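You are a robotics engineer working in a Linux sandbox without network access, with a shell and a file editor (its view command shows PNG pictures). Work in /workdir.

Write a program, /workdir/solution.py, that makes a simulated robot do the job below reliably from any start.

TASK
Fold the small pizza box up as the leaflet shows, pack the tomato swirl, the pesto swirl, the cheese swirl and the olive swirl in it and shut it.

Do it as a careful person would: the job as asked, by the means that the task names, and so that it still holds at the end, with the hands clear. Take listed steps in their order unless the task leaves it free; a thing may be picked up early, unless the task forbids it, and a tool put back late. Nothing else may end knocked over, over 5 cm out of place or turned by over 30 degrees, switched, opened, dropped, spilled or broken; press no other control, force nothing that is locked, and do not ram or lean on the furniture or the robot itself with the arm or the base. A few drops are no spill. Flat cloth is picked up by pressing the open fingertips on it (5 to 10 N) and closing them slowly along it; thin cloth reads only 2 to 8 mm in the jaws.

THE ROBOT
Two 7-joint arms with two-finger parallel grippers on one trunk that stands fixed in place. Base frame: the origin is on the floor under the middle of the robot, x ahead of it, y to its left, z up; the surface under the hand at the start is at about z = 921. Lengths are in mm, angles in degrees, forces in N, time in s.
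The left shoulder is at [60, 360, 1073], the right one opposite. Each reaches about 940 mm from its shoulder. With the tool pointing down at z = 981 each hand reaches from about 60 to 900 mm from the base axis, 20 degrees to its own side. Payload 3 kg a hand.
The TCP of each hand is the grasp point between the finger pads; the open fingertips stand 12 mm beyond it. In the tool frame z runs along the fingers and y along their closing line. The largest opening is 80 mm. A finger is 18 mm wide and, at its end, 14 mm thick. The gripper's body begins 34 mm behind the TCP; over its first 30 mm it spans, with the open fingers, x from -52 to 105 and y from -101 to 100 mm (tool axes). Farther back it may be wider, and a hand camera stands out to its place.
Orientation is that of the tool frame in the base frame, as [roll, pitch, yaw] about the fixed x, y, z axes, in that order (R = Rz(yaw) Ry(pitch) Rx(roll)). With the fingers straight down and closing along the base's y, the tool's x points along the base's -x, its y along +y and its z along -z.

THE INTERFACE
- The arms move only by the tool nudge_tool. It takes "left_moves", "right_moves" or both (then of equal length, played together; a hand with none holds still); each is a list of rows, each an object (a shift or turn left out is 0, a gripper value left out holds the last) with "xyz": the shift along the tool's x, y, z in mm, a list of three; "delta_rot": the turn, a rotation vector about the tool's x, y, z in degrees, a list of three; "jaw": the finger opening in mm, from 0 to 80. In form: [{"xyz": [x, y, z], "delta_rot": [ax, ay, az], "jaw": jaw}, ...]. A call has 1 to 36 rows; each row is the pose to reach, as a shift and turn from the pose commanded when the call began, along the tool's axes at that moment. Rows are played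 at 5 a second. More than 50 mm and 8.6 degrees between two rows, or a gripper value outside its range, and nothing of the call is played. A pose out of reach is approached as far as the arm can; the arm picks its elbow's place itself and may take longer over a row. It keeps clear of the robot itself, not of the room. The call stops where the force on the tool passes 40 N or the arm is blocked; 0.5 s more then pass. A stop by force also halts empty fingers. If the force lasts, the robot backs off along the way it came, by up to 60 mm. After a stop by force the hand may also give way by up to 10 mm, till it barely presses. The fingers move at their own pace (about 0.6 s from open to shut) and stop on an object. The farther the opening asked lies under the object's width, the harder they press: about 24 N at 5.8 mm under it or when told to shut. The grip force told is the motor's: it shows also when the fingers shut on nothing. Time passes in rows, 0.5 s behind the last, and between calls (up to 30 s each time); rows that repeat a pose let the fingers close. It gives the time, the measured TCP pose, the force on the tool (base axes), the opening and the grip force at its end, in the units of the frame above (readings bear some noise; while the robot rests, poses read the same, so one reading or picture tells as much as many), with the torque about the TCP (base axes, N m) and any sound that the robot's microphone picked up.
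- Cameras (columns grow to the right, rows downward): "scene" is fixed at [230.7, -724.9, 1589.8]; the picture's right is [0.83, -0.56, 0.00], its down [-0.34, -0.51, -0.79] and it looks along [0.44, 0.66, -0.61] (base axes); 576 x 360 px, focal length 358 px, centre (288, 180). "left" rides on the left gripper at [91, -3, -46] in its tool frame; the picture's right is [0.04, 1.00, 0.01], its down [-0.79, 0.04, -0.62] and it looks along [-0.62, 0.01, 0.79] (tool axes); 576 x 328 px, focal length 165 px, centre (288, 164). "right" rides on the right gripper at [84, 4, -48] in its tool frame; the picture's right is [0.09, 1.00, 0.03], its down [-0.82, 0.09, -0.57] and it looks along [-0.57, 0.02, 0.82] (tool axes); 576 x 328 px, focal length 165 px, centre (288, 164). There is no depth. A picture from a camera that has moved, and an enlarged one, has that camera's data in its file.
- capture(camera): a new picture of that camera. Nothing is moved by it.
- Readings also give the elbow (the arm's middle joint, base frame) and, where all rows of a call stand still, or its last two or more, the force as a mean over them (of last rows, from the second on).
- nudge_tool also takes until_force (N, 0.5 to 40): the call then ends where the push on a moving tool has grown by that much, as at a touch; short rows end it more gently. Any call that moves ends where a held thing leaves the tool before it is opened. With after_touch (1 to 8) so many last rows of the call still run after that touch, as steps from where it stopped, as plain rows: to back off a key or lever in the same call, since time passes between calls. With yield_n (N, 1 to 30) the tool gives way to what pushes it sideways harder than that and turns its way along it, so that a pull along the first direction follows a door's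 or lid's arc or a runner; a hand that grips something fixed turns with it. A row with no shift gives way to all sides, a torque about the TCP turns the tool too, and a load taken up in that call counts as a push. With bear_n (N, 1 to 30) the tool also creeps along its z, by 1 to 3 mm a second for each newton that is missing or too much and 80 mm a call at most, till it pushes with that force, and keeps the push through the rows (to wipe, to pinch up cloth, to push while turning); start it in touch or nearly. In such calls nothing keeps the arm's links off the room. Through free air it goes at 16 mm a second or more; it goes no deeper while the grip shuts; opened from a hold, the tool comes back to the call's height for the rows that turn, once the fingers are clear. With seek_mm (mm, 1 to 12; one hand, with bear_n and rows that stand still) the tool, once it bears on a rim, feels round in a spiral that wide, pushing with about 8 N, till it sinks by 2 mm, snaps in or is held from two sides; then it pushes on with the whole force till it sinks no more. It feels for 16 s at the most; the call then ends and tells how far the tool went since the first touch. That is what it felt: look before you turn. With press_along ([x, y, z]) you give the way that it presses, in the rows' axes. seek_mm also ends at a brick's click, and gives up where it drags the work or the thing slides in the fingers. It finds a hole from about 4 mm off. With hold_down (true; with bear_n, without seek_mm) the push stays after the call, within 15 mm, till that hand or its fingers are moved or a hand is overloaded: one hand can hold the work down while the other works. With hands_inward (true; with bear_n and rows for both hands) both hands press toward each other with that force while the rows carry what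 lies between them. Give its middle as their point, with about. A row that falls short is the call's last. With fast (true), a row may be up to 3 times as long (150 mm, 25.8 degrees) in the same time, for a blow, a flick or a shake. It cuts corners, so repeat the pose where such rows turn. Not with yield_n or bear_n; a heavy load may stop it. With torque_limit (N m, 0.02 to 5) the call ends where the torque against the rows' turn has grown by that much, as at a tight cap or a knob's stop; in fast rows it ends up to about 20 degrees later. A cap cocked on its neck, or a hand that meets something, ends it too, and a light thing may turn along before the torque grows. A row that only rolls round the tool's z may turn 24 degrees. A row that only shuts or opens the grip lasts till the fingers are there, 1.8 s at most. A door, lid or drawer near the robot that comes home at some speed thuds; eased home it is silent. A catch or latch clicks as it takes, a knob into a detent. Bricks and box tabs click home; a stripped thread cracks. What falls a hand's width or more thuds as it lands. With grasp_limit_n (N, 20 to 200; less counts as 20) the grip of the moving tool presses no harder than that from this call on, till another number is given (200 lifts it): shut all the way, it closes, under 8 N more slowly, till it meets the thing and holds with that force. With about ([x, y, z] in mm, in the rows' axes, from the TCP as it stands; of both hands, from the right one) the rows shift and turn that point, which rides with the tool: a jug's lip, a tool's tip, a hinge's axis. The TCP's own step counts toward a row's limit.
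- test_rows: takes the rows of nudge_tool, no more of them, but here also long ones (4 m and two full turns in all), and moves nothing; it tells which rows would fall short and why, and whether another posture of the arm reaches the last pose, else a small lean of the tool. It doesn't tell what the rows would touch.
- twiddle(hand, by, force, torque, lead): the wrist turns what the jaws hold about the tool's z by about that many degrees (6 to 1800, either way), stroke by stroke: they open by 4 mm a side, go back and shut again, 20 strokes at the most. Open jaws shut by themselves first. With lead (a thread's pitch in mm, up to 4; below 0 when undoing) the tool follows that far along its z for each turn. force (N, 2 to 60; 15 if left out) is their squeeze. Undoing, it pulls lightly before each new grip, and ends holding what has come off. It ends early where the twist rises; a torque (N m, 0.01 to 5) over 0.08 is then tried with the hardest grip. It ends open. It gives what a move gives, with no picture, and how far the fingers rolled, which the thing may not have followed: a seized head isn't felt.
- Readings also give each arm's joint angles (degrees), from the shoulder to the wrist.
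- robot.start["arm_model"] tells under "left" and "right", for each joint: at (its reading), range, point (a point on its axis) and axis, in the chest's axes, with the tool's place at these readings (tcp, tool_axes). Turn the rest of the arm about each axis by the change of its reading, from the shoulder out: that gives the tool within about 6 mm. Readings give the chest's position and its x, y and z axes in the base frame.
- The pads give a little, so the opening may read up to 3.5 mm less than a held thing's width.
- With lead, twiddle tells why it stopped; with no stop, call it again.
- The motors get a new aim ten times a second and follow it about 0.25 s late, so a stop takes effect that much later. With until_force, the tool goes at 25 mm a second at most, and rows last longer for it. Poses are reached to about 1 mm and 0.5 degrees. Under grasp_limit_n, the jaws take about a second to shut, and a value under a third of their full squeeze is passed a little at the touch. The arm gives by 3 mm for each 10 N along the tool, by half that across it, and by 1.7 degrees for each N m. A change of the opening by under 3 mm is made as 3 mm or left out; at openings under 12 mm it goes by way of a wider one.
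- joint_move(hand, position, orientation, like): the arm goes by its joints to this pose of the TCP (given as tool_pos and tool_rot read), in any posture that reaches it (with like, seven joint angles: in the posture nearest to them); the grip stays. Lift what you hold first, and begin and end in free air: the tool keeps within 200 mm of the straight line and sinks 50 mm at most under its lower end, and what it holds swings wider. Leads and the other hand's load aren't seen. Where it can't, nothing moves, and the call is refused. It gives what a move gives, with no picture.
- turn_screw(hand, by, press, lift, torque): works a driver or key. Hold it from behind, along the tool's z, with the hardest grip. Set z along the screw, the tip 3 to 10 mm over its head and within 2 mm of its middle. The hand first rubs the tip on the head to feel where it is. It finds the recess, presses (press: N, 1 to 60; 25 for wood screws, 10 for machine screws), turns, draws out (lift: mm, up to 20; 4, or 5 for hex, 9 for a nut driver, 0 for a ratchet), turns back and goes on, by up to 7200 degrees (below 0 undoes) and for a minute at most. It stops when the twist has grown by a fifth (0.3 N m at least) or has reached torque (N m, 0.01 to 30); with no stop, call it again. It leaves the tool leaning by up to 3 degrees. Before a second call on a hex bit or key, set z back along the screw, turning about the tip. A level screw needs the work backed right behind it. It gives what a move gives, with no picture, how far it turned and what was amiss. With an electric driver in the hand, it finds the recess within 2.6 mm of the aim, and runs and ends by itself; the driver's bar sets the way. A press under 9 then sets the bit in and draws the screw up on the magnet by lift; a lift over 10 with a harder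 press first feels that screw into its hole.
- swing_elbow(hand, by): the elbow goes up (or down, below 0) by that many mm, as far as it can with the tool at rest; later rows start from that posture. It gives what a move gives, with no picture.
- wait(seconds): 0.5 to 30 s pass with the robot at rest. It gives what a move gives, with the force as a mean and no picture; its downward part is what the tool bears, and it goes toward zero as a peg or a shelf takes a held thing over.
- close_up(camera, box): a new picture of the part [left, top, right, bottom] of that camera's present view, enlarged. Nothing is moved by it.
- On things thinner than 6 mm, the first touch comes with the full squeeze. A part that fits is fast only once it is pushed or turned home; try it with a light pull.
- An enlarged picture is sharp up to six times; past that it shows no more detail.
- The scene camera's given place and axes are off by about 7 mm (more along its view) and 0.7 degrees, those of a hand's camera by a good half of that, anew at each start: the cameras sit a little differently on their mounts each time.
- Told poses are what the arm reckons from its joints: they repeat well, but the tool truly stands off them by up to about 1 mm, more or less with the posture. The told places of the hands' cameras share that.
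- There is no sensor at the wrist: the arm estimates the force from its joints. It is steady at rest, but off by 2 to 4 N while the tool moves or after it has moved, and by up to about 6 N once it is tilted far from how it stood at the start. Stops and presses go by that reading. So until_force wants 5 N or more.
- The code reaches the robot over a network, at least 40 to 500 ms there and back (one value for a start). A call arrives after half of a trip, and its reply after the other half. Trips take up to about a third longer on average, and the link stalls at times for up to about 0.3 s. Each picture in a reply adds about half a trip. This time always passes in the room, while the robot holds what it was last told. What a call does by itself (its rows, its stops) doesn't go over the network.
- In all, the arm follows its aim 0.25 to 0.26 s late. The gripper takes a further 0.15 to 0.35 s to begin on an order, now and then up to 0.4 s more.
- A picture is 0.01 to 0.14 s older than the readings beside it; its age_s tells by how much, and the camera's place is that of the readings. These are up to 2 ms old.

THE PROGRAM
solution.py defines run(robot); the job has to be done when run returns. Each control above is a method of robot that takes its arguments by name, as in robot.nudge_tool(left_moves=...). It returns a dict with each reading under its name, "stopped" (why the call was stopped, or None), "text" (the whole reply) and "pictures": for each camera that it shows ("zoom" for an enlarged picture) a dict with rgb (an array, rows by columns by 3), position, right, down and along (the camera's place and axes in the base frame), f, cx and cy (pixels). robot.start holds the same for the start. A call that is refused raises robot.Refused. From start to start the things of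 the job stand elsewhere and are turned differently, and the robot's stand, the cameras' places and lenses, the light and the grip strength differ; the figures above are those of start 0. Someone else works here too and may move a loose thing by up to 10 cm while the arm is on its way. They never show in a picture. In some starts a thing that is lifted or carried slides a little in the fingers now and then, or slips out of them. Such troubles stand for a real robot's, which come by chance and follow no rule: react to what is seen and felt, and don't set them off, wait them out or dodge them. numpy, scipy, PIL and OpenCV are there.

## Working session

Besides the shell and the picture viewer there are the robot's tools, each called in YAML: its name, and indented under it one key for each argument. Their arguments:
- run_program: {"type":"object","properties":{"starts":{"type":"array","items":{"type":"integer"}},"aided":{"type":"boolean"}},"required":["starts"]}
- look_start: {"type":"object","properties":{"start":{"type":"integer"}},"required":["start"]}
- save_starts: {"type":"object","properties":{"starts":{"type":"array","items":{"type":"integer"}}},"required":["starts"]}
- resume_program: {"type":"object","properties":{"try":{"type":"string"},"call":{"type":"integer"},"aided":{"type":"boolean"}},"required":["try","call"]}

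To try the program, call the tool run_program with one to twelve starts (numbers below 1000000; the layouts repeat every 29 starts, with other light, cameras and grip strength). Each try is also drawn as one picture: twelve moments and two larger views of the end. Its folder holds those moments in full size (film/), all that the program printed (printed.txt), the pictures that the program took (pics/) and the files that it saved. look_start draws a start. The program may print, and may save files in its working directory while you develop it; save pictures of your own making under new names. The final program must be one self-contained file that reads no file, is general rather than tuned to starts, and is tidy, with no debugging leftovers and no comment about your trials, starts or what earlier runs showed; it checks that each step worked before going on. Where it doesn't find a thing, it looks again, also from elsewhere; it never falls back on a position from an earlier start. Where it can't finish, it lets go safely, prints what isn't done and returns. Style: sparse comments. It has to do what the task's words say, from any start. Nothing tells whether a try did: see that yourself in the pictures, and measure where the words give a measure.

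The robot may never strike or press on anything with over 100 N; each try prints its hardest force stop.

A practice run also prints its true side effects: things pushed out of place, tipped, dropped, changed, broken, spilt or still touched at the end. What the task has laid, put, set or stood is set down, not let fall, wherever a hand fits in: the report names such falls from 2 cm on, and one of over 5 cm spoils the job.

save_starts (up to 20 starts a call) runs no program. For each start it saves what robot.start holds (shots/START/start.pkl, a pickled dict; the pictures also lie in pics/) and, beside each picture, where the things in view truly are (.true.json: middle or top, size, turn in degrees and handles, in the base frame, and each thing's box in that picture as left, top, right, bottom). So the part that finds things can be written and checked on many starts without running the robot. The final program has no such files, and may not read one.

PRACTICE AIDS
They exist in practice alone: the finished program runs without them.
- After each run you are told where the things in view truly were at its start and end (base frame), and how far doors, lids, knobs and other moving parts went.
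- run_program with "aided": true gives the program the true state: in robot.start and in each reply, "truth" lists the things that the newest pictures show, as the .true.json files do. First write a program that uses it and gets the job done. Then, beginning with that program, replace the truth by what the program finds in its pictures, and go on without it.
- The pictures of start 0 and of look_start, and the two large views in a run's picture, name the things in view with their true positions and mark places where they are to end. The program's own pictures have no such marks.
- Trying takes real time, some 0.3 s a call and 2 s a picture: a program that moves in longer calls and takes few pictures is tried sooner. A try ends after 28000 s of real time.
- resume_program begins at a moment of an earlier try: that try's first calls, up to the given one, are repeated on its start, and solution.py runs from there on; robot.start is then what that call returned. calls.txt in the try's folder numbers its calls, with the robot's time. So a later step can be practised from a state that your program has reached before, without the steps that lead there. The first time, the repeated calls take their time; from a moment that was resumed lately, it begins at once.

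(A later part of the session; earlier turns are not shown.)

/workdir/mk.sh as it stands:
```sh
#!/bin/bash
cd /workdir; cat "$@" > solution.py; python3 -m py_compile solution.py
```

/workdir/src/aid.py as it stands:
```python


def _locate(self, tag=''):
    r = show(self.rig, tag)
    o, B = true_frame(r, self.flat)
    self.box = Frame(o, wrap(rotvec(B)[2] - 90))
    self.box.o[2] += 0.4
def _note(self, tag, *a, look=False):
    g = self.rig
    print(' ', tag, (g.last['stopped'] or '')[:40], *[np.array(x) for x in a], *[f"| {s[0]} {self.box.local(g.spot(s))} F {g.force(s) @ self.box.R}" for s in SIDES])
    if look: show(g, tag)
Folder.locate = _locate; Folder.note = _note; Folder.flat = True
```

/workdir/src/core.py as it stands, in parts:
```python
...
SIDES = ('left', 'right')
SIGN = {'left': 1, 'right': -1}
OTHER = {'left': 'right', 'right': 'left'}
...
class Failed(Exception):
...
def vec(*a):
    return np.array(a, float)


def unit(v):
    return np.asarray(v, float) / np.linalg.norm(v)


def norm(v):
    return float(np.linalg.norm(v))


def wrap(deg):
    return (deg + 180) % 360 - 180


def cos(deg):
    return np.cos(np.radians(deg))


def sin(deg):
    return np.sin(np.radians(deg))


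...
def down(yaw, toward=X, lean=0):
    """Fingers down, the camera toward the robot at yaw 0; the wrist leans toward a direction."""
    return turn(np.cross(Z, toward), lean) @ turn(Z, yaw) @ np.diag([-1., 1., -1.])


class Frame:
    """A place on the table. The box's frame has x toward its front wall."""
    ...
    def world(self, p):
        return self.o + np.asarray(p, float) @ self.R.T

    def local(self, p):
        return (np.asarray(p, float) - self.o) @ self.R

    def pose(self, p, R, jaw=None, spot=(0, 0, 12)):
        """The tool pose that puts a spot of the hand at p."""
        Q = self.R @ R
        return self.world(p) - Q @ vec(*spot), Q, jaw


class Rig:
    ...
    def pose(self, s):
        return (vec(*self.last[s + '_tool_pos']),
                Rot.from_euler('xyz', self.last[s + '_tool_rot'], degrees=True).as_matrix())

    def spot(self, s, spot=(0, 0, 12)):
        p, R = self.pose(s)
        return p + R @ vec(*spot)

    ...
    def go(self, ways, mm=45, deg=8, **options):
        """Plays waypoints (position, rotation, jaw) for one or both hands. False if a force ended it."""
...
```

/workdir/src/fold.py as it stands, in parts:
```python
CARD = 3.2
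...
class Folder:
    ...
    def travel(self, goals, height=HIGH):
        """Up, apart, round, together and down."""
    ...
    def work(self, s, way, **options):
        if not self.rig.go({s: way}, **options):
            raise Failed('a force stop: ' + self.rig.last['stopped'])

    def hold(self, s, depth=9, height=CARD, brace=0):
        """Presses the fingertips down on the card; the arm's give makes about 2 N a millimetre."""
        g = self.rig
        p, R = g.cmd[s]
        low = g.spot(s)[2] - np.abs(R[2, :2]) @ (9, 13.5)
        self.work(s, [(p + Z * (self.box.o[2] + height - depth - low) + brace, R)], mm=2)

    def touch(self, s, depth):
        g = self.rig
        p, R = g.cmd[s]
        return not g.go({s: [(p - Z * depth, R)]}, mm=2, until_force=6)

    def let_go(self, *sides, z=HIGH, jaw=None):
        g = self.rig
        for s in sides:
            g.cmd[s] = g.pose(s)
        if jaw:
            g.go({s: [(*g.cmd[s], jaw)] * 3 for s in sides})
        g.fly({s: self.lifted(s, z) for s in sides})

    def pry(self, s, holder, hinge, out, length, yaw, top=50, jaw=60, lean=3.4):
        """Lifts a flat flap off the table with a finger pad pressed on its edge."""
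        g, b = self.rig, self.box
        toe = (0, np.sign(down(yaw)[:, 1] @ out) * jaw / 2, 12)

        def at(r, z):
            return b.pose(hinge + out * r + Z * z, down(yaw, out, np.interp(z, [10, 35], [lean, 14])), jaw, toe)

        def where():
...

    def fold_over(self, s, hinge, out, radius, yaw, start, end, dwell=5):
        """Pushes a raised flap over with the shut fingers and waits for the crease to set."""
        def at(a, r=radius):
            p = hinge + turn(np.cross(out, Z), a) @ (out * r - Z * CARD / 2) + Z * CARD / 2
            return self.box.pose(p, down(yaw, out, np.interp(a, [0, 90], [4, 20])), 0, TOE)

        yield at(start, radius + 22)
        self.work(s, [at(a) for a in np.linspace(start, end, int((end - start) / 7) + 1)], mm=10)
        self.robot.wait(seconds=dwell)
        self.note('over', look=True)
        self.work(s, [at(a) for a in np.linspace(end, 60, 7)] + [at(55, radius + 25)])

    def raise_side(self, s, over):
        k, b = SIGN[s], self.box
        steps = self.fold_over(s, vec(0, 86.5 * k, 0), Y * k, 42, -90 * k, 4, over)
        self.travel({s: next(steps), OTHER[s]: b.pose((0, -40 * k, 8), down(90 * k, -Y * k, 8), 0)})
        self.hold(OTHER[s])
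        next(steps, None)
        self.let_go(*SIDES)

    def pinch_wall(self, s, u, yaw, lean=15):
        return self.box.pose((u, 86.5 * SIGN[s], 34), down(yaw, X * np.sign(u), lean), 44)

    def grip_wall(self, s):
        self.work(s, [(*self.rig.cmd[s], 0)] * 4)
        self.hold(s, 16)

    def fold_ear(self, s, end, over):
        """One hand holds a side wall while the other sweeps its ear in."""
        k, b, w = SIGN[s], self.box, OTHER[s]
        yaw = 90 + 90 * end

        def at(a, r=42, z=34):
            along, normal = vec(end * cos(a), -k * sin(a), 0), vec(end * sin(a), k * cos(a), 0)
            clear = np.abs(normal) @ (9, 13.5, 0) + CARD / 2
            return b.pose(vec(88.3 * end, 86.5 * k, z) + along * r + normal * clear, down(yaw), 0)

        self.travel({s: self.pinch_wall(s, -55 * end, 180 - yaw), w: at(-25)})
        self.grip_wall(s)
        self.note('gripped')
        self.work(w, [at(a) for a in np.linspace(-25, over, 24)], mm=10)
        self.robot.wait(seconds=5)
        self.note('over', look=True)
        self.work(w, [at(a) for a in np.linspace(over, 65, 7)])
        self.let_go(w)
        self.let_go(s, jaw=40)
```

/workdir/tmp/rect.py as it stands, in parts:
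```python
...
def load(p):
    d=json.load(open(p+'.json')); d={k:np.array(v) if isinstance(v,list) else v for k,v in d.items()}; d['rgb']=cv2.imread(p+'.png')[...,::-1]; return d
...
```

resume_program:
  try: "014_start26"
  call: 11
  aided: true

```text
start 26: the program crashed; ended at 82 s after 34 calls; force stops 0; side effects: none; picture: runs/024_start26/film.png
truly, at the start (base frame, mm): small pizza box middle [706.0, -223.0, 919.0], turned 60.0 degrees; tomato swirl middle [759.0, 195.0, 940.0], turned -152.0 degrees; small pizza box inside top [704.0, -223.0, 920.0], turned 60.0 degrees; pesto swirl middle [742.0, 267.0, 940.0], turned -112.0 degrees; cheese swirl middle [852.0, 218.0, 940.0], turned -30.0 degrees; olive swirl middle [851.0, 287.0, 940.0], turned -65.0 degrees; small pizza box left lid wing middle [453.0, -197.0, 919.0], turned to 0.0 degrees (shut 90.0, open 0.0); small pizza box left back ear middle [549.0, -263.0, 919.0], turned to 0.0 degrees (shut 90.0, open 0.0); small pizza box lid middle [506.0, -110.0, 919.0], turned to 0.0 degrees (shut 90.0, open 0.0); small pizza box back wall middle [604.0, -165.0, 919.0], turned to -0.0 degrees (shut 90.0, open 0.0); small pizza box lid flap middle [413.0, -57.0, 919.0], turned to 0.0 degrees (shut 90.0, open 0.0); small pizza box right lid wing middle [554.0, -20.0, 919.0], turned to 0.0 degrees (shut 90.0, open 0.0); small pizza box left side middle [650.0, -321.0, 919.0], turned to 0.0 degrees (shut 90.0, open 0.0); small serving board middle [785.0, 254.0, 923.0], turned -82.0 degrees; small pizza box right back ear middle [660.0, -68.0, 919.0], turned to 0.0 degrees (shut 90.0, open 0.0); small pizza box right side middle [761.0, -126.0, 919.0], turned to 0.0 degrees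 (shut 90.0, open 0.0)
truly, at the end (base frame, mm): small pizza box middle [506.0, -114.0, 919.0], turned 81.0 degrees; tomato swirl middle [759.0, 195.0, 940.0], turned -152.0 degrees; small pizza box inside top [504.0, -114.0, 921.0], turned 81.0 degrees; pesto swirl middle [742.0, 267.0, 940.0], turned -112.0 degrees; cheese swirl middle [852.0, 218.0, 940.0], turned -30.0 degrees; olive swirl middle [851.0, 287.0, 940.0], turned -65.0 degrees; small pizza box inner wall middle [678.0, -141.0, 919.0], turned to -0.0 degrees (shut 90.0, open 0.0); small pizza box wall top middle [650.0, -137.0, 919.0], turned to -0.0 degrees (shut 90.0, open 0.0); small pizza box right side middle [523.0, -3.0, 919.0], turned to 1.0 degrees (shut 90.0, open 0.0); small pizza box front wall middle [621.0, -132.0, 919.0], turned to 0.0 degrees (shut 90.0, open 0.0); small pizza box back wall middle [390.0, -96.0, 919.0], turned to 0.6 degrees (shut 90.0, open 0.0); small pizza box left side middle [488.0, -225.0, 919.0], turned to 0.8 degrees (shut 90.0, open 0.0); small pizza box left front ear middle [605.0, -243.0, 919.0], turned to 0.1 degrees (shut 90.0, open 0.0); small pizza box right back ear middle [407.0, 14.0, 919.0], turned to 0.0 degrees (shut 90.0, open 0.0); small pizza box right front ear middle [639.0, -21.0, 920.0], turned to 0.1 degrees (shut 90.0, open 0.0); small pizza box left back ear middle [373.0, -207.0, 919.0], turned to 0.1 degrees (shut 90.0, open 0.0)
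truly, parts that move: small pizza box left lid wing turns from 90 (shut) to 0 (open) degrees: 0 at the start, 0 to 0 on the way, 0 at the end; small pizza box left back ear turns from 90 (shut) to 0 (open) degrees: 0 at the start, 0 to 0.1 on the way, 0.1 at the end; small pizza box lid turns from 90 (shut) to 0 (open) degrees: 0 at the start, -2 to 0 on the way, -1.1 at the end; small pizza box back wall turns from 90 (shut) to 0 (open) degrees: -0 at the start, -0 to 0.9 on the way, 0.6 at the end; small pizza box lid flap turns from 90 (shut) to 0 (open) degrees: 0 at the start, 0 to 0 on the way, 0 at the end; small pizza box right lid wing turns from 90 (shut) to 0 (open) degrees: 0 at the start, 0 to 0.1 on the way, 0.1 at the end; small pizza box left side turns from 90 (shut) to 0 (open) degrees: 0 at the start, 0 to 0.8 on the way, 0.8 at the end; small pizza box right back ear turns from 90 (shut) to 0 (open) degrees: 0 at the start, 0 to 0 on the way, 0 at the end
##  18.6 [504.0, -115.0, 919.0] 81.0  ld -2
right side lean 18 z0 1.0 r 49.6 F 15:
 up [0.6]
 held [0.6]
 rest [0.6]
 in [49.3  0.7] 8.014753709674487 [0.6]
 52 [26.5 34.9] 1.5188030346200172 [1.0]
##  47.3 [504.0, -115.0, 919.0] 81.0 
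left side lean 24 z0 0.4 r 49.6 F 13:
 up [0.7]
 held [0.7]
 rest [0.7]
 in [49.7  0.3] 12.080016512649445 [0.4]
 52 [25.5 34.6] 1.0239389377707586 [0.8]
##  74.8 [506.0, -114.0, 919.0] 81.0 
Traceback (most recent call last):
  File "solution.py", line 397, in run
    f.travel({s:corner(length+10,10,10),OTHER[s]:b.pose(hp,down(hyaw,-out,12),0)}); f.hold(OTHER[s],9)
    ~~~~~~~~^^^^^^^^^^^^^^^^^^^^^^^^^^^^^^^^^^^^^^^^^^^^^^^^^^^^^^^^^^^^^^^^^^^^^^
  File "solution.py", line 204, in travel
    g.fly(up, apart(up), apart(over), over, goals)
    ~~~~~^^^^^^^^^^^^^^^^^^^^^^^^^^^^^^^^^^^^^^^^^
  File "solution.py", line 172, in fly
    if not self.go(ways, mm=50, deg=8.5):
           ~~~~~~~^^^^^^^^^^^^^^^^^^^^^^
  File "solution.py", line 382, in _checked
    return _go(self, ways, mm, deg, **o)
  File "solution.py", line 133, in go
    raise Failed('the %s hand fell short of its pose' % s + self.last['text'])
<run_path>.Failed: the left hand fell short of its posetime_s: 81.6
left_tool_pos: [504.9, -100.7, 1029.7]
left_tool_rot: [179.8, 12.3, 171.0]
left_force: [0.7, 0.8, 0.8]
left_moment: [0.05, 0.16, 0.0]
left_opening: 0.0
left_gripper_force: 21.4
left_joint angles: [28.3, 14.4, 20.5, 109.6, -17.2, 48.6, 49.4]
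left_elbow: [180.9, 262.0, 1360.1]
left hand out of reach, approached as far as the arm can: row 21 (row 21: the arm would meet the other arm; short by 14.0 mm and 0.0 degrees)
right_tool_pos: [718.5, -147.9, 1031.0]
right_tool_rot: [-179.7, -10.2, -8.9]
right_force: [0.2, 0.4, -0.2]
right_moment: [0.04, 0.09, -0.03]
right_opening: 0.0
right_gripper_force: 20.8
right_joint angles: [-17.6, 28.9, 43.3, 95.5, -29.3, 56.6, -135.6]
right_elbow: [272.9, -368.2, 1321.0]
left joints allow a turn about the tool's z of: [50.0, -50.0]
right joints allow a turn about the tool's z of: [30.0, -80.0]
chest position: [0.1, -0.1, 1073.1]
chest axes: [[1.0, 0.0, 0.0], [0.0, 1.0, 0.0], [0.0, 0.0, 1.0]]
```

```bash
cd /workdir
python3 - <<'EOF'
s=open('/workdir/src/fold.py').read()
i=s.index("    def hold("); j=s.index("    def touch(")
s=s[:i]+'''    def pressed(self, s, depth, brace=0):
        """The pose that presses the fingertips on the card; the arm's give makes about 2 N a millimetre."""
        p, R = self.rig.cmd[s]
        low = p[2] + 12 * R[2, 2] - np.abs(R[2, :2]) @ (9, 13.5)
        return p + Z * (self.box.o[2] + CARD - depth - low) + brace, R

    def hold(self, s, depth=9, brace=0):
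        self.work(s, [self.pressed(s, depth), self.pressed(s, depth, brace)], mm=2)

'''+s[j:]
i=s.index("    def pry("); j=s.index("    def fold_over(")
s=s[:i]+'''    def slide(self, path):
        """Presses on two ears and slides the flat blank through a list of places."""
        g, b = self.rig, self.box
        ears = [vec(116 * i, 112 * j, 9) for i in (1, -1) for j in (1, -1)]

        def ease(pair):
            return min(unit(f.R @ (pair[0] - pair[1]))[1] for f in [b] + path)

        at = dict(zip(SIDES, max(((p, q) for p in ears for q in ears if p is not q), key=ease)))
        R = {s: down(0, Y * SIGN[s], 8) for s in SIDES}
        self.travel({s: (b.world(at[s]) - 12 * R[s][:, 2], R[s], 0) for s in SIDES})
        g.go({s: [self.pressed(s, 4)] for s in SIDES}, mm=2)
        self.note('pressed')
        g.go({s: [(g.cmd[s][0] + f.world(at[s]) - b.world(at[s]), R[s]) for f in path] for s in SIDES}, mm=20)
        self.note('slid')
        self.let_go(*SIDES)

    def pry(self, s, holder, hinge, out, length, yaw, top=48, jaw=70, lean=3.2):
        """Lifts a flat flap off the table with a finger pad pressed on its edge."""
        g, b = self.rig, self.box
        x, y = (out @ down(yaw))[:2]
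        toe = (-9 * np.sign(np.round(x, 3)), np.sign(y) * jaw / 2, 12)
        away = down(yaw)[:, 1] * np.sign(y)

        def at(r, z):
            return b.pose(hinge + out * r + Z * z, down(yaw, away, np.interp(z, [10, 35], [lean, 12])), jaw, toe)

        def where():
            p = b.local(g.spot(s, toe)) - hinge
            return vec(p @ out, p[2])

        self.travel({s: at(length + 9, 9), OTHER[s]: holder})
        self.hold(OTHER[s], 10, b.R @ out * 2)
        for bite in (9, 9, 10, 11):
            r = length - bite
            self.work(s, [at(length + 9, 9), at(length + 7, 4)])
            self.work(s, [at(length + 5, -.5), at(r, -.5), at(r, -.5)], mm=2.5)
            floor = where()[1]
            self.note('bite', where())
            self.work(s, [at(r * cos(a), floor + r * sin(a)) for a in [*range(3, top, 3), *[top] * 6]])
            reach = norm(where() - (0, floor))
            self.note('top', where(), round(reach - r, 1), look=True)
            self.work(s, [at(r * cos(a), floor + r * sin(a)) for a, r in ((top - 10, r), (top - 20, r + 4), (20, length + 12))], mm=8)
            if reach > r + 2:
                return
        raise Failed('a flap would not come off the table')

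'''+s[j:]
s=s.replace("""    def pinch_wall(self, s, u, yaw, lean=15):
        return self.box.pose((u, 86.5 * SIGN[s], 34), down(yaw, X * np.sign(u), lean), 44)

    def grip_wall(self, s):
        self.work(s, [(*self.rig.cmd[s], 0)] * 4)
        self.hold(s, 16)

    def fold_ear(self, s, end, over):
        \"\"\"One hand holds a side wall while the other sweeps its ear in.\"\"\"
        k, b, w = SIGN[s], self.box, OTHER[s]
""","""    def pinch_wall(self, k, u, yaw, lean=15):
        return self.box.pose((u, 86.5 * k, 37), down(yaw, X * np.sign(u), lean), 44)

    def grip_wall(self, s):
        p, R = self.rig.cmd[s]
        self.work(s, [(p, R, 0)] * 6 + [(p - Z * d, R) for d in (2, 4, 6)])

    def fold_ear(self, k, end, over):
        \"\"\"One hand holds a side wall while the other sweeps its ear in.\"\"\"
        b = self.box
        w, s = SIDES[::end]
""").replace("self.pinch_wall(s, -55 * end","self.pinch_wall(k, -55 * end")
open('/workdir/src/fold.py','w').write(s)
EOF
cat > src/e13.py <<'EOF'

def between(a,b,n=None):
    d=wrap(b.yaw-a.yaw); n=n or int(max(abs(d)/5,norm(b.o-a.o)/20))+1
    return [Frame(a.o+(b.o-a.o)*t,a.yaw+d*t) for t in np.arange(1,n+1)/n]
def run(robot):
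    f=Folder(robot); g=f.rig; g.scene=robot.start['pictures']['scene']
    f.locate()
    f.slide(between(f.box,Frame((530,-130,f.box.o[2]),15))); f.locate('slid')
    f.flat=False
    for s in SIDES:
        k=SIGN[s]; b=f.box
        f.pry(s,b.pose((0,-40*k,9),down(90*k,-Y*k,14),0),vec(0,86.5*k,0),Y*k,51,-22*k)
        f.let_go(*SIDES); f.locate('pried')
    for s in SIDES:
        f.raise_side(s,142); f.locate('side')
    for k in (1,-1):
        for end in (1,-1):
            f.fold_ear(k,end,140 if end>0 else 150); f.locate('ear')
EOF
./mk.sh src/core.py src/fold.py src/dev.py src/aid.py src/clash.py src/e13.py
```

```text
(no output)
```

run_program:
  starts: [26]
  aided: true

```text
start 26: the program crashed; ended at 4 s after 2 calls; force stops 0; side effects: none; picture: runs/025_start26/film.png
truly, at the start (base frame, mm): small pizza box middle [706.0, -223.0, 919.0], turned 60.0 degrees; tomato swirl middle [759.0, 195.0, 940.0], turned -152.0 degrees; small pizza box inside top [704.0, -223.0, 920.0], turned 60.0 degrees; pesto swirl middle [742.0, 267.0, 940.0], turned -112.0 degrees; cheese swirl middle [852.0, 218.0, 940.0], turned -30.0 degrees; olive swirl middle [851.0, 287.0, 940.0], turned -65.0 degrees; small pizza box left lid wing middle [453.0, -197.0, 919.0], turned to 0.0 degrees (shut 90.0, open 0.0); small pizza box left back ear middle [549.0, -263.0, 919.0], turned to 0.0 degrees (shut 90.0, open 0.0); small pizza box lid middle [506.0, -110.0, 919.0], turned to 0.0 degrees (shut 90.0, open 0.0); small pizza box back wall middle [604.0, -165.0, 919.0], turned to -0.0 degrees (shut 90.0, open 0.0); small pizza box lid flap middle [413.0, -57.0, 919.0], turned to 0.0 degrees (shut 90.0, open 0.0); small pizza box right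 lid wing middle [554.0, -20.0, 919.0], turned to 0.0 degrees (shut 90.0, open 0.0); small pizza box left side middle [650.0, -321.0, 919.0], turned to 0.0 degrees (shut 90.0, open 0.0); small serving board middle [785.0, 254.0, 923.0], turned -82.0 degrees; small pizza box right back ear middle [660.0, -68.0, 919.0], turned to 0.0 degrees (shut 90.0, open 0.0); small pizza box right side middle [761.0, -126.0, 919.0], turned to 0.0 degrees (shut 90.0, open 0.0)
truly, at the end (base frame, mm): small pizza box middle [706.0, -223.0, 919.0], turned 60.0 degrees; tomato swirl middle [759.0, 195.0, 940.0], turned -152.0 degrees; small pizza box inside top [704.0, -223.0, 920.0], turned 60.0 degrees; pesto swirl middle [742.0, 267.0, 940.0], turned -112.0 degrees; cheese swirl middle [852.0, 218.0, 940.0], turned -30.0 degrees; olive swirl middle [851.0, 287.0, 940.0], turned -65.0 degrees; small pizza box left side middle [650.0, -321.0, 919.0], turned to 0.0 degrees (shut 90.0, open 0.0); small pizza box left front ear middle [752.0, -379.0, 919.0], turned to -0.0 degrees (shut 90.0, open 0.0); pop-up socket tower middle [760.0, -522.0, 982.0], slid to 160.0 (shut 0.0, open -6.0); small pizza box right back ear middle [660.0, -68.0, 919.0], turned to 0.0 degrees (shut 90.0, open 0.0); small pizza box right side middle [761.0, -126.0, 919.0], turned to 0.0 degrees (shut 90.0, open 0.0); small pizza box left back ear middle [549.0, -263.0, 919.0], turned to 0.0 degrees (shut 90.0, open 0.0); small pizza box front wall middle [808.0, -281.0, 919.0], turned to -0.0 degrees (shut 90.0, open 0.0); small pizza box wall top middle [833.0, -296.0, 919.0], turned to -0.0 degrees (shut 90.0, open 0.0); small pizza box inner wall middle [858.0, -310.0, 919.0], turned to -0.0 degrees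 (shut 90.0, open 0.0); small pizza box back wall middle [604.0, -165.0, 919.0], turned to -0.0 degrees (shut 90.0, open 0.0)
truly, parts that move: small pizza box left lid wing turns from 90 (shut) to 0 (open) degrees: 0 at the start, 0 to 0 on the way, 0 at the end; small pizza box left back ear turns from 90 (shut) to 0 (open) degrees: 0 at the start, 0 to 0 on the way, 0 at the end; small pizza box lid turns from 90 (shut) to 0 (open) degrees: 0 at the start, 0 to 0 on the way, 0 at the end; small pizza box back wall turns from 90 (shut) to 0 (open) degrees: -0 at the start, -0 to -0 on the way, -0 at the end; small pizza box lid flap turns from 90 (shut) to 0 (open) degrees: 0 at the start, 0 to 0 on the way, 0 at the end; small pizza box right lid wing turns from 90 (shut) to 0 (open) degrees: 0 at the start, 0 to 0 on the way, 0 at the end; small pizza box left side turns from 90 (shut) to 0 (open) degrees: 0 at the start, 0 to 0 on the way, 0 at the end; small pizza box right back ear turns from 90 (shut) to 0 (open) degrees: 0 at the start, 0 to 0 on the way, 0 at the end
##  0.0 [706.0, -223.0, 919.0] 60.0 
Traceback (most recent call last):
  File "solution.py", line 405, in run
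    f.slide(between(f.box,Frame((530,-130,f.box.o[2]),15))); f.locate('slid')
    ~~~~~~~^^^^^^^^^^^^^^^^^^^^^^^^^^^^^^^^^^^^^^^^^^^^^^^^
  File "solution.py", line 242, in slide
    self.travel({s: (b.world(at[s]) - 12 * R[s][:, 2], R[s], 0) for s in SIDES})
    ~~~~~~~~~~~^^^^^^^^^^^^^^^^^^^^^^^^^^^^^^^^^^^^^^^^^^^^^^^^^^^^^^^^^^^^^^^^^
  File "solution.py", line 204, in travel
    g.fly(up, apart(up), apart(over), over, goals)
    ~~~~~^^^^^^^^^^^^^^^^^^^^^^^^^^^^^^^^^^^^^^^^^
  File "solution.py", line 172, in fly
    if not self.go(ways, mm=50, deg=8.5):
           ~~~~~~~^^^^^^^^^^^^^^^^^^^^^^
  File "solution.py", line 396, in _checked
    return _go(self, ways, mm, deg, **o)
  File "solution.py", line 133, in go
    raise Failed('the %s hand fell short of its pose' % s + self.last['text'])
<run_path>.Failed: the left hand fell short of its posetime_s: 3.9
left_tool_pos: [766.3, 18.9, 1078.1]
left_tool_rot: [-174.8, 0.0, -179.9]
left_force: [1.6, 1.3, -0.9]
left_moment: [0.03, 0.33, -0.03]
left_opening: 0.0
left_gripper_force: 23.6
left_joint angles: [21.7, 58.6, 9.9, 27.1, -3.8, 92.3, 26.6]
left_elbow: [345.0, 232.2, 1168.1]
left hand out of reach, approached as far as the arm can: row 13 (row 13: the arm is stretched; short by 42.0 mm and 1.0 degrees)
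right_tool_pos: [657.2, -368.2, 1075.2]
right_tool_rot: [174.3, -0.2, -179.9]
right_force: [-0.6, 0.1, -0.3]
right_moment: [-0.04, 0.01, -0.17]
right_opening: 0.0
right_gripper_force: 21.1
right_joint angles: [0.6, 8.6, -3.2, 106.9, 6.8, 65.1, -5.5]
right_elbow: [189.1, -363.1, 1372.9]
left joints allow a turn about the tool's z of: [240.0, -90.0]
right joints allow a turn about the tool's z of: [120.0, -200.0]
chest position: [-0.3, 0.1, 1073.1]
chest axes: [[1.0, -0.0001, 0.0002], [0.0001, 1.0, -0.0002], [-0.0002, 0.0002, 1.0]]
```

```bash
cd /workdir && cat tmp/maps.py tmp/rect.py; ls tmp; python3 - <<'EOF'
import json,glob
for n in range(29):
    T={}
    for f in sorted(glob.glob(f'shots/{n}/pics/*.true.json')):
        d=json.load(open(f)); d=d.get('things',d) if isinstance(d,dict) else d
        for t in d: T[t['name']]=t
    o=[(k,[int(x) for x in t['centre'][:2]],[int(x) for x in t.get('size',[])],t.get('yaw')) for k,t in T.items() if 'swirl' not in k and not k.startswith('small pizza box ')]
    print(n,' '.join('%s %s %s'%(k.split()[-1],c,y) for k,c,s,y in o))
EOF
```

```text
import json,pickle,numpy as np,cv2,sys
sys.path.insert(0,'tmp')
from rect import proj
ims=[]
for s in range(29):
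    T={}
    for c in ['scene','left','right']:
        for t in json.load(open(f'shots/{s}/pics/000_{c}.true.json'))['things']: T[t['name']]=t
    b=T['small pizza box']; z=b['foot_top_z'][0]
    d=pickle.load(open(f'shots/{s}/start.pkl','rb'))
    k=4
    X,Y=np.meshgrid(np.arange(1150,100,-k),np.arange(600,-850,-k),indexing='ij')
    P=np.stack([X,Y,np.full(X.shape,z)],-1).astype(float)
    out=np.zeros(X.shape+(3,),np.uint8)
    for n in ['scene','right']:
        c=d['pictures'][n]; uv=proj(c,P).astype(np.float32)-.5
        h,w=c['rgb'].shape[:2]
        im=cv2.remap(c['rgb'],uv[...,0],uv[...,1],cv2.INTER_LINEAR); ok=(uv[...,0]>0)&(uv[...,0]<w-1)&(uv[...,1]>0)&(uv[...,1]<(h-1 if n=='scene' else h-1))&((P-c['position'])@c['along']>0)
        out[ok]=im[ok]
    out=out[...,::-1].copy()
    for x in range(200,1200,200): cv2.line(out,(0,(1150-x)//k),(400,(1150-x)//k),(255,0,0),1)
    for y in range(-800,600,200): cv2.line(out,((600-y)//k,0),((600-y)//k,400),(255,0,0) if y else (0,0,255),1)
    cv2.putText(out,str(s),(5,25),0,.8,(0,0,255),2)
    ims.append(out)
ims.append(np.zeros_like(ims[0]))
cv2.imwrite('tmp/a.png',np.vstack([np.hstack(ims[i:i+5]) for i in range(0,30,5)]))
import json,numpy as np,cv2
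def load(p):
    d=json.load(open(p+'.json')); d={k:np.array(v) if isinstance(v,list) else v for k,v in d.items()}; d['rgb']=cv2.imread(p+'.png')[...,::-1]; return d
def proj(c,P):
    q=P-c['position']; z=q@c['along']
    return np.stack([c['cx']+c['f']*(q@c['right'])/z,c['cy']+c['f']*(q@c['down'])/z],-1)
if __name__=='__main__':
    a=np.radians(73); ex=np.array([np.cos(a),np.sin(a),0]); ey=np.array([-np.sin(a),np.cos(a),0])
    k=3
    X,Y=np.meshgrid(np.arange(-170,170,1/k),np.arange(-220,400,1/k),indexing='ij')
    P=np.array([677,-73,929.])+X[...,None]*ex+Y[...,None]*ey
    out=np.zeros(X.shape+(3,),np.uint8)
    for n in [8,9,10,11]:
        c=load(f'runs/003_start7/pics/{n:03d}_zoom'); uv=proj(c,P).astype(np.float32)-0.5
        im=cv2.remap(c['rgb'],uv[...,0],uv[...,1],cv2.INTER_CUBIC); ok=(uv[...,0]>2)&(uv[...,0]<573)&(uv[...,1]>2)&(uv[...,1]<357)
        out[ok]=im[ok]
    out=out[...,::-1].copy()
    for x in range(-150,151,50): cv2.line(out,(0,(x+170)*k),(15,(x+170)*k),(255,0,0),1); cv2.putText(out,str(x),(16,(x+170)*k),0,.5,(255,0,0))
    for y in range(-200,400,50): cv2.line(out,((y+220)*k,0),((y+220)*k,15),(255,0,0),1); cv2.putText(out,str(y),((y+220)*k,28),0,.5,(255,0,0))
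    cv2.imwrite('tmp/a.png',out)
a.png
b.png
geo.py
maps.py
mont.py
rect.py
scenes0.png
scenes12.png
scenes24.png
sum.py
0 box [673, -105] 148.0 board [731, 327] 72.0
1 box [556, -290] -44.0 board [693, 294] -153.0 tower [637, -544] None
2 box [541, -164] 60.0 board [704, 200] -56.0
3 box [647, -19] -160.0
4 box [611, -277] 41.0
5 box [695, 43] 124.0 board [715, 374] 135.0
6 box [543, -342] -36.0 board [581, 247] 42.0
7 box [677, -73] 73.0 board [654, 341] 2.0
8 box [616, -24] 164.0 board [707, 317] 96.0
9 box [717, -358] 29.0 board [693, 153] -75.0
10 box [602, -62] 116.0 board [611, 283] 75.0
11 box [706, -202] 121.0
12 box [530, -40] -134.0 board [580, 320] 180.0
13 box [577, -152] -108.0 board [602, 280] -113.0
14 box [651, -29] 159.0 board [629, 397] 110.0
15 box [652, -166] 55.0 board [643, 271] -166.0
16 box [583, -303] -88.0 board [719, 141] -92.0
17 box [699, -216] 54.0 board [635, 197] 87.0 tower [664, -546] None
18 box [477, -269] 83.0 board [670, 275] -126.0
19 box [497, -328] -103.0 board [632, 88] 128.0
20 box [580, -243] 100.0 board [624, 43] 174.0
21 box [759, -283] 41.0 board [706, 264] 158.0
22 box [649, -150] 137.0 board [623, 147] -102.0
23 box [641, -226] 49.0
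24 box [736, 60] -178.0 board [598, 394] 94.0
25 box [739, -242] 27.0 board [720, 280] -110.0
26 box [706, -223] 60.0 board [785, 254] -82.0
27 box [618, -231] 122.0 board [665, 307] 153.0
28 box [542, -102] 106.0
```

```bash
cd /workdir && python3 tmp/maps.py && python3 -c "
import cv2
a=cv2.imread('tmp/a.png'); print(a.shape)"
```

```text
(1578, 1815, 3)
```

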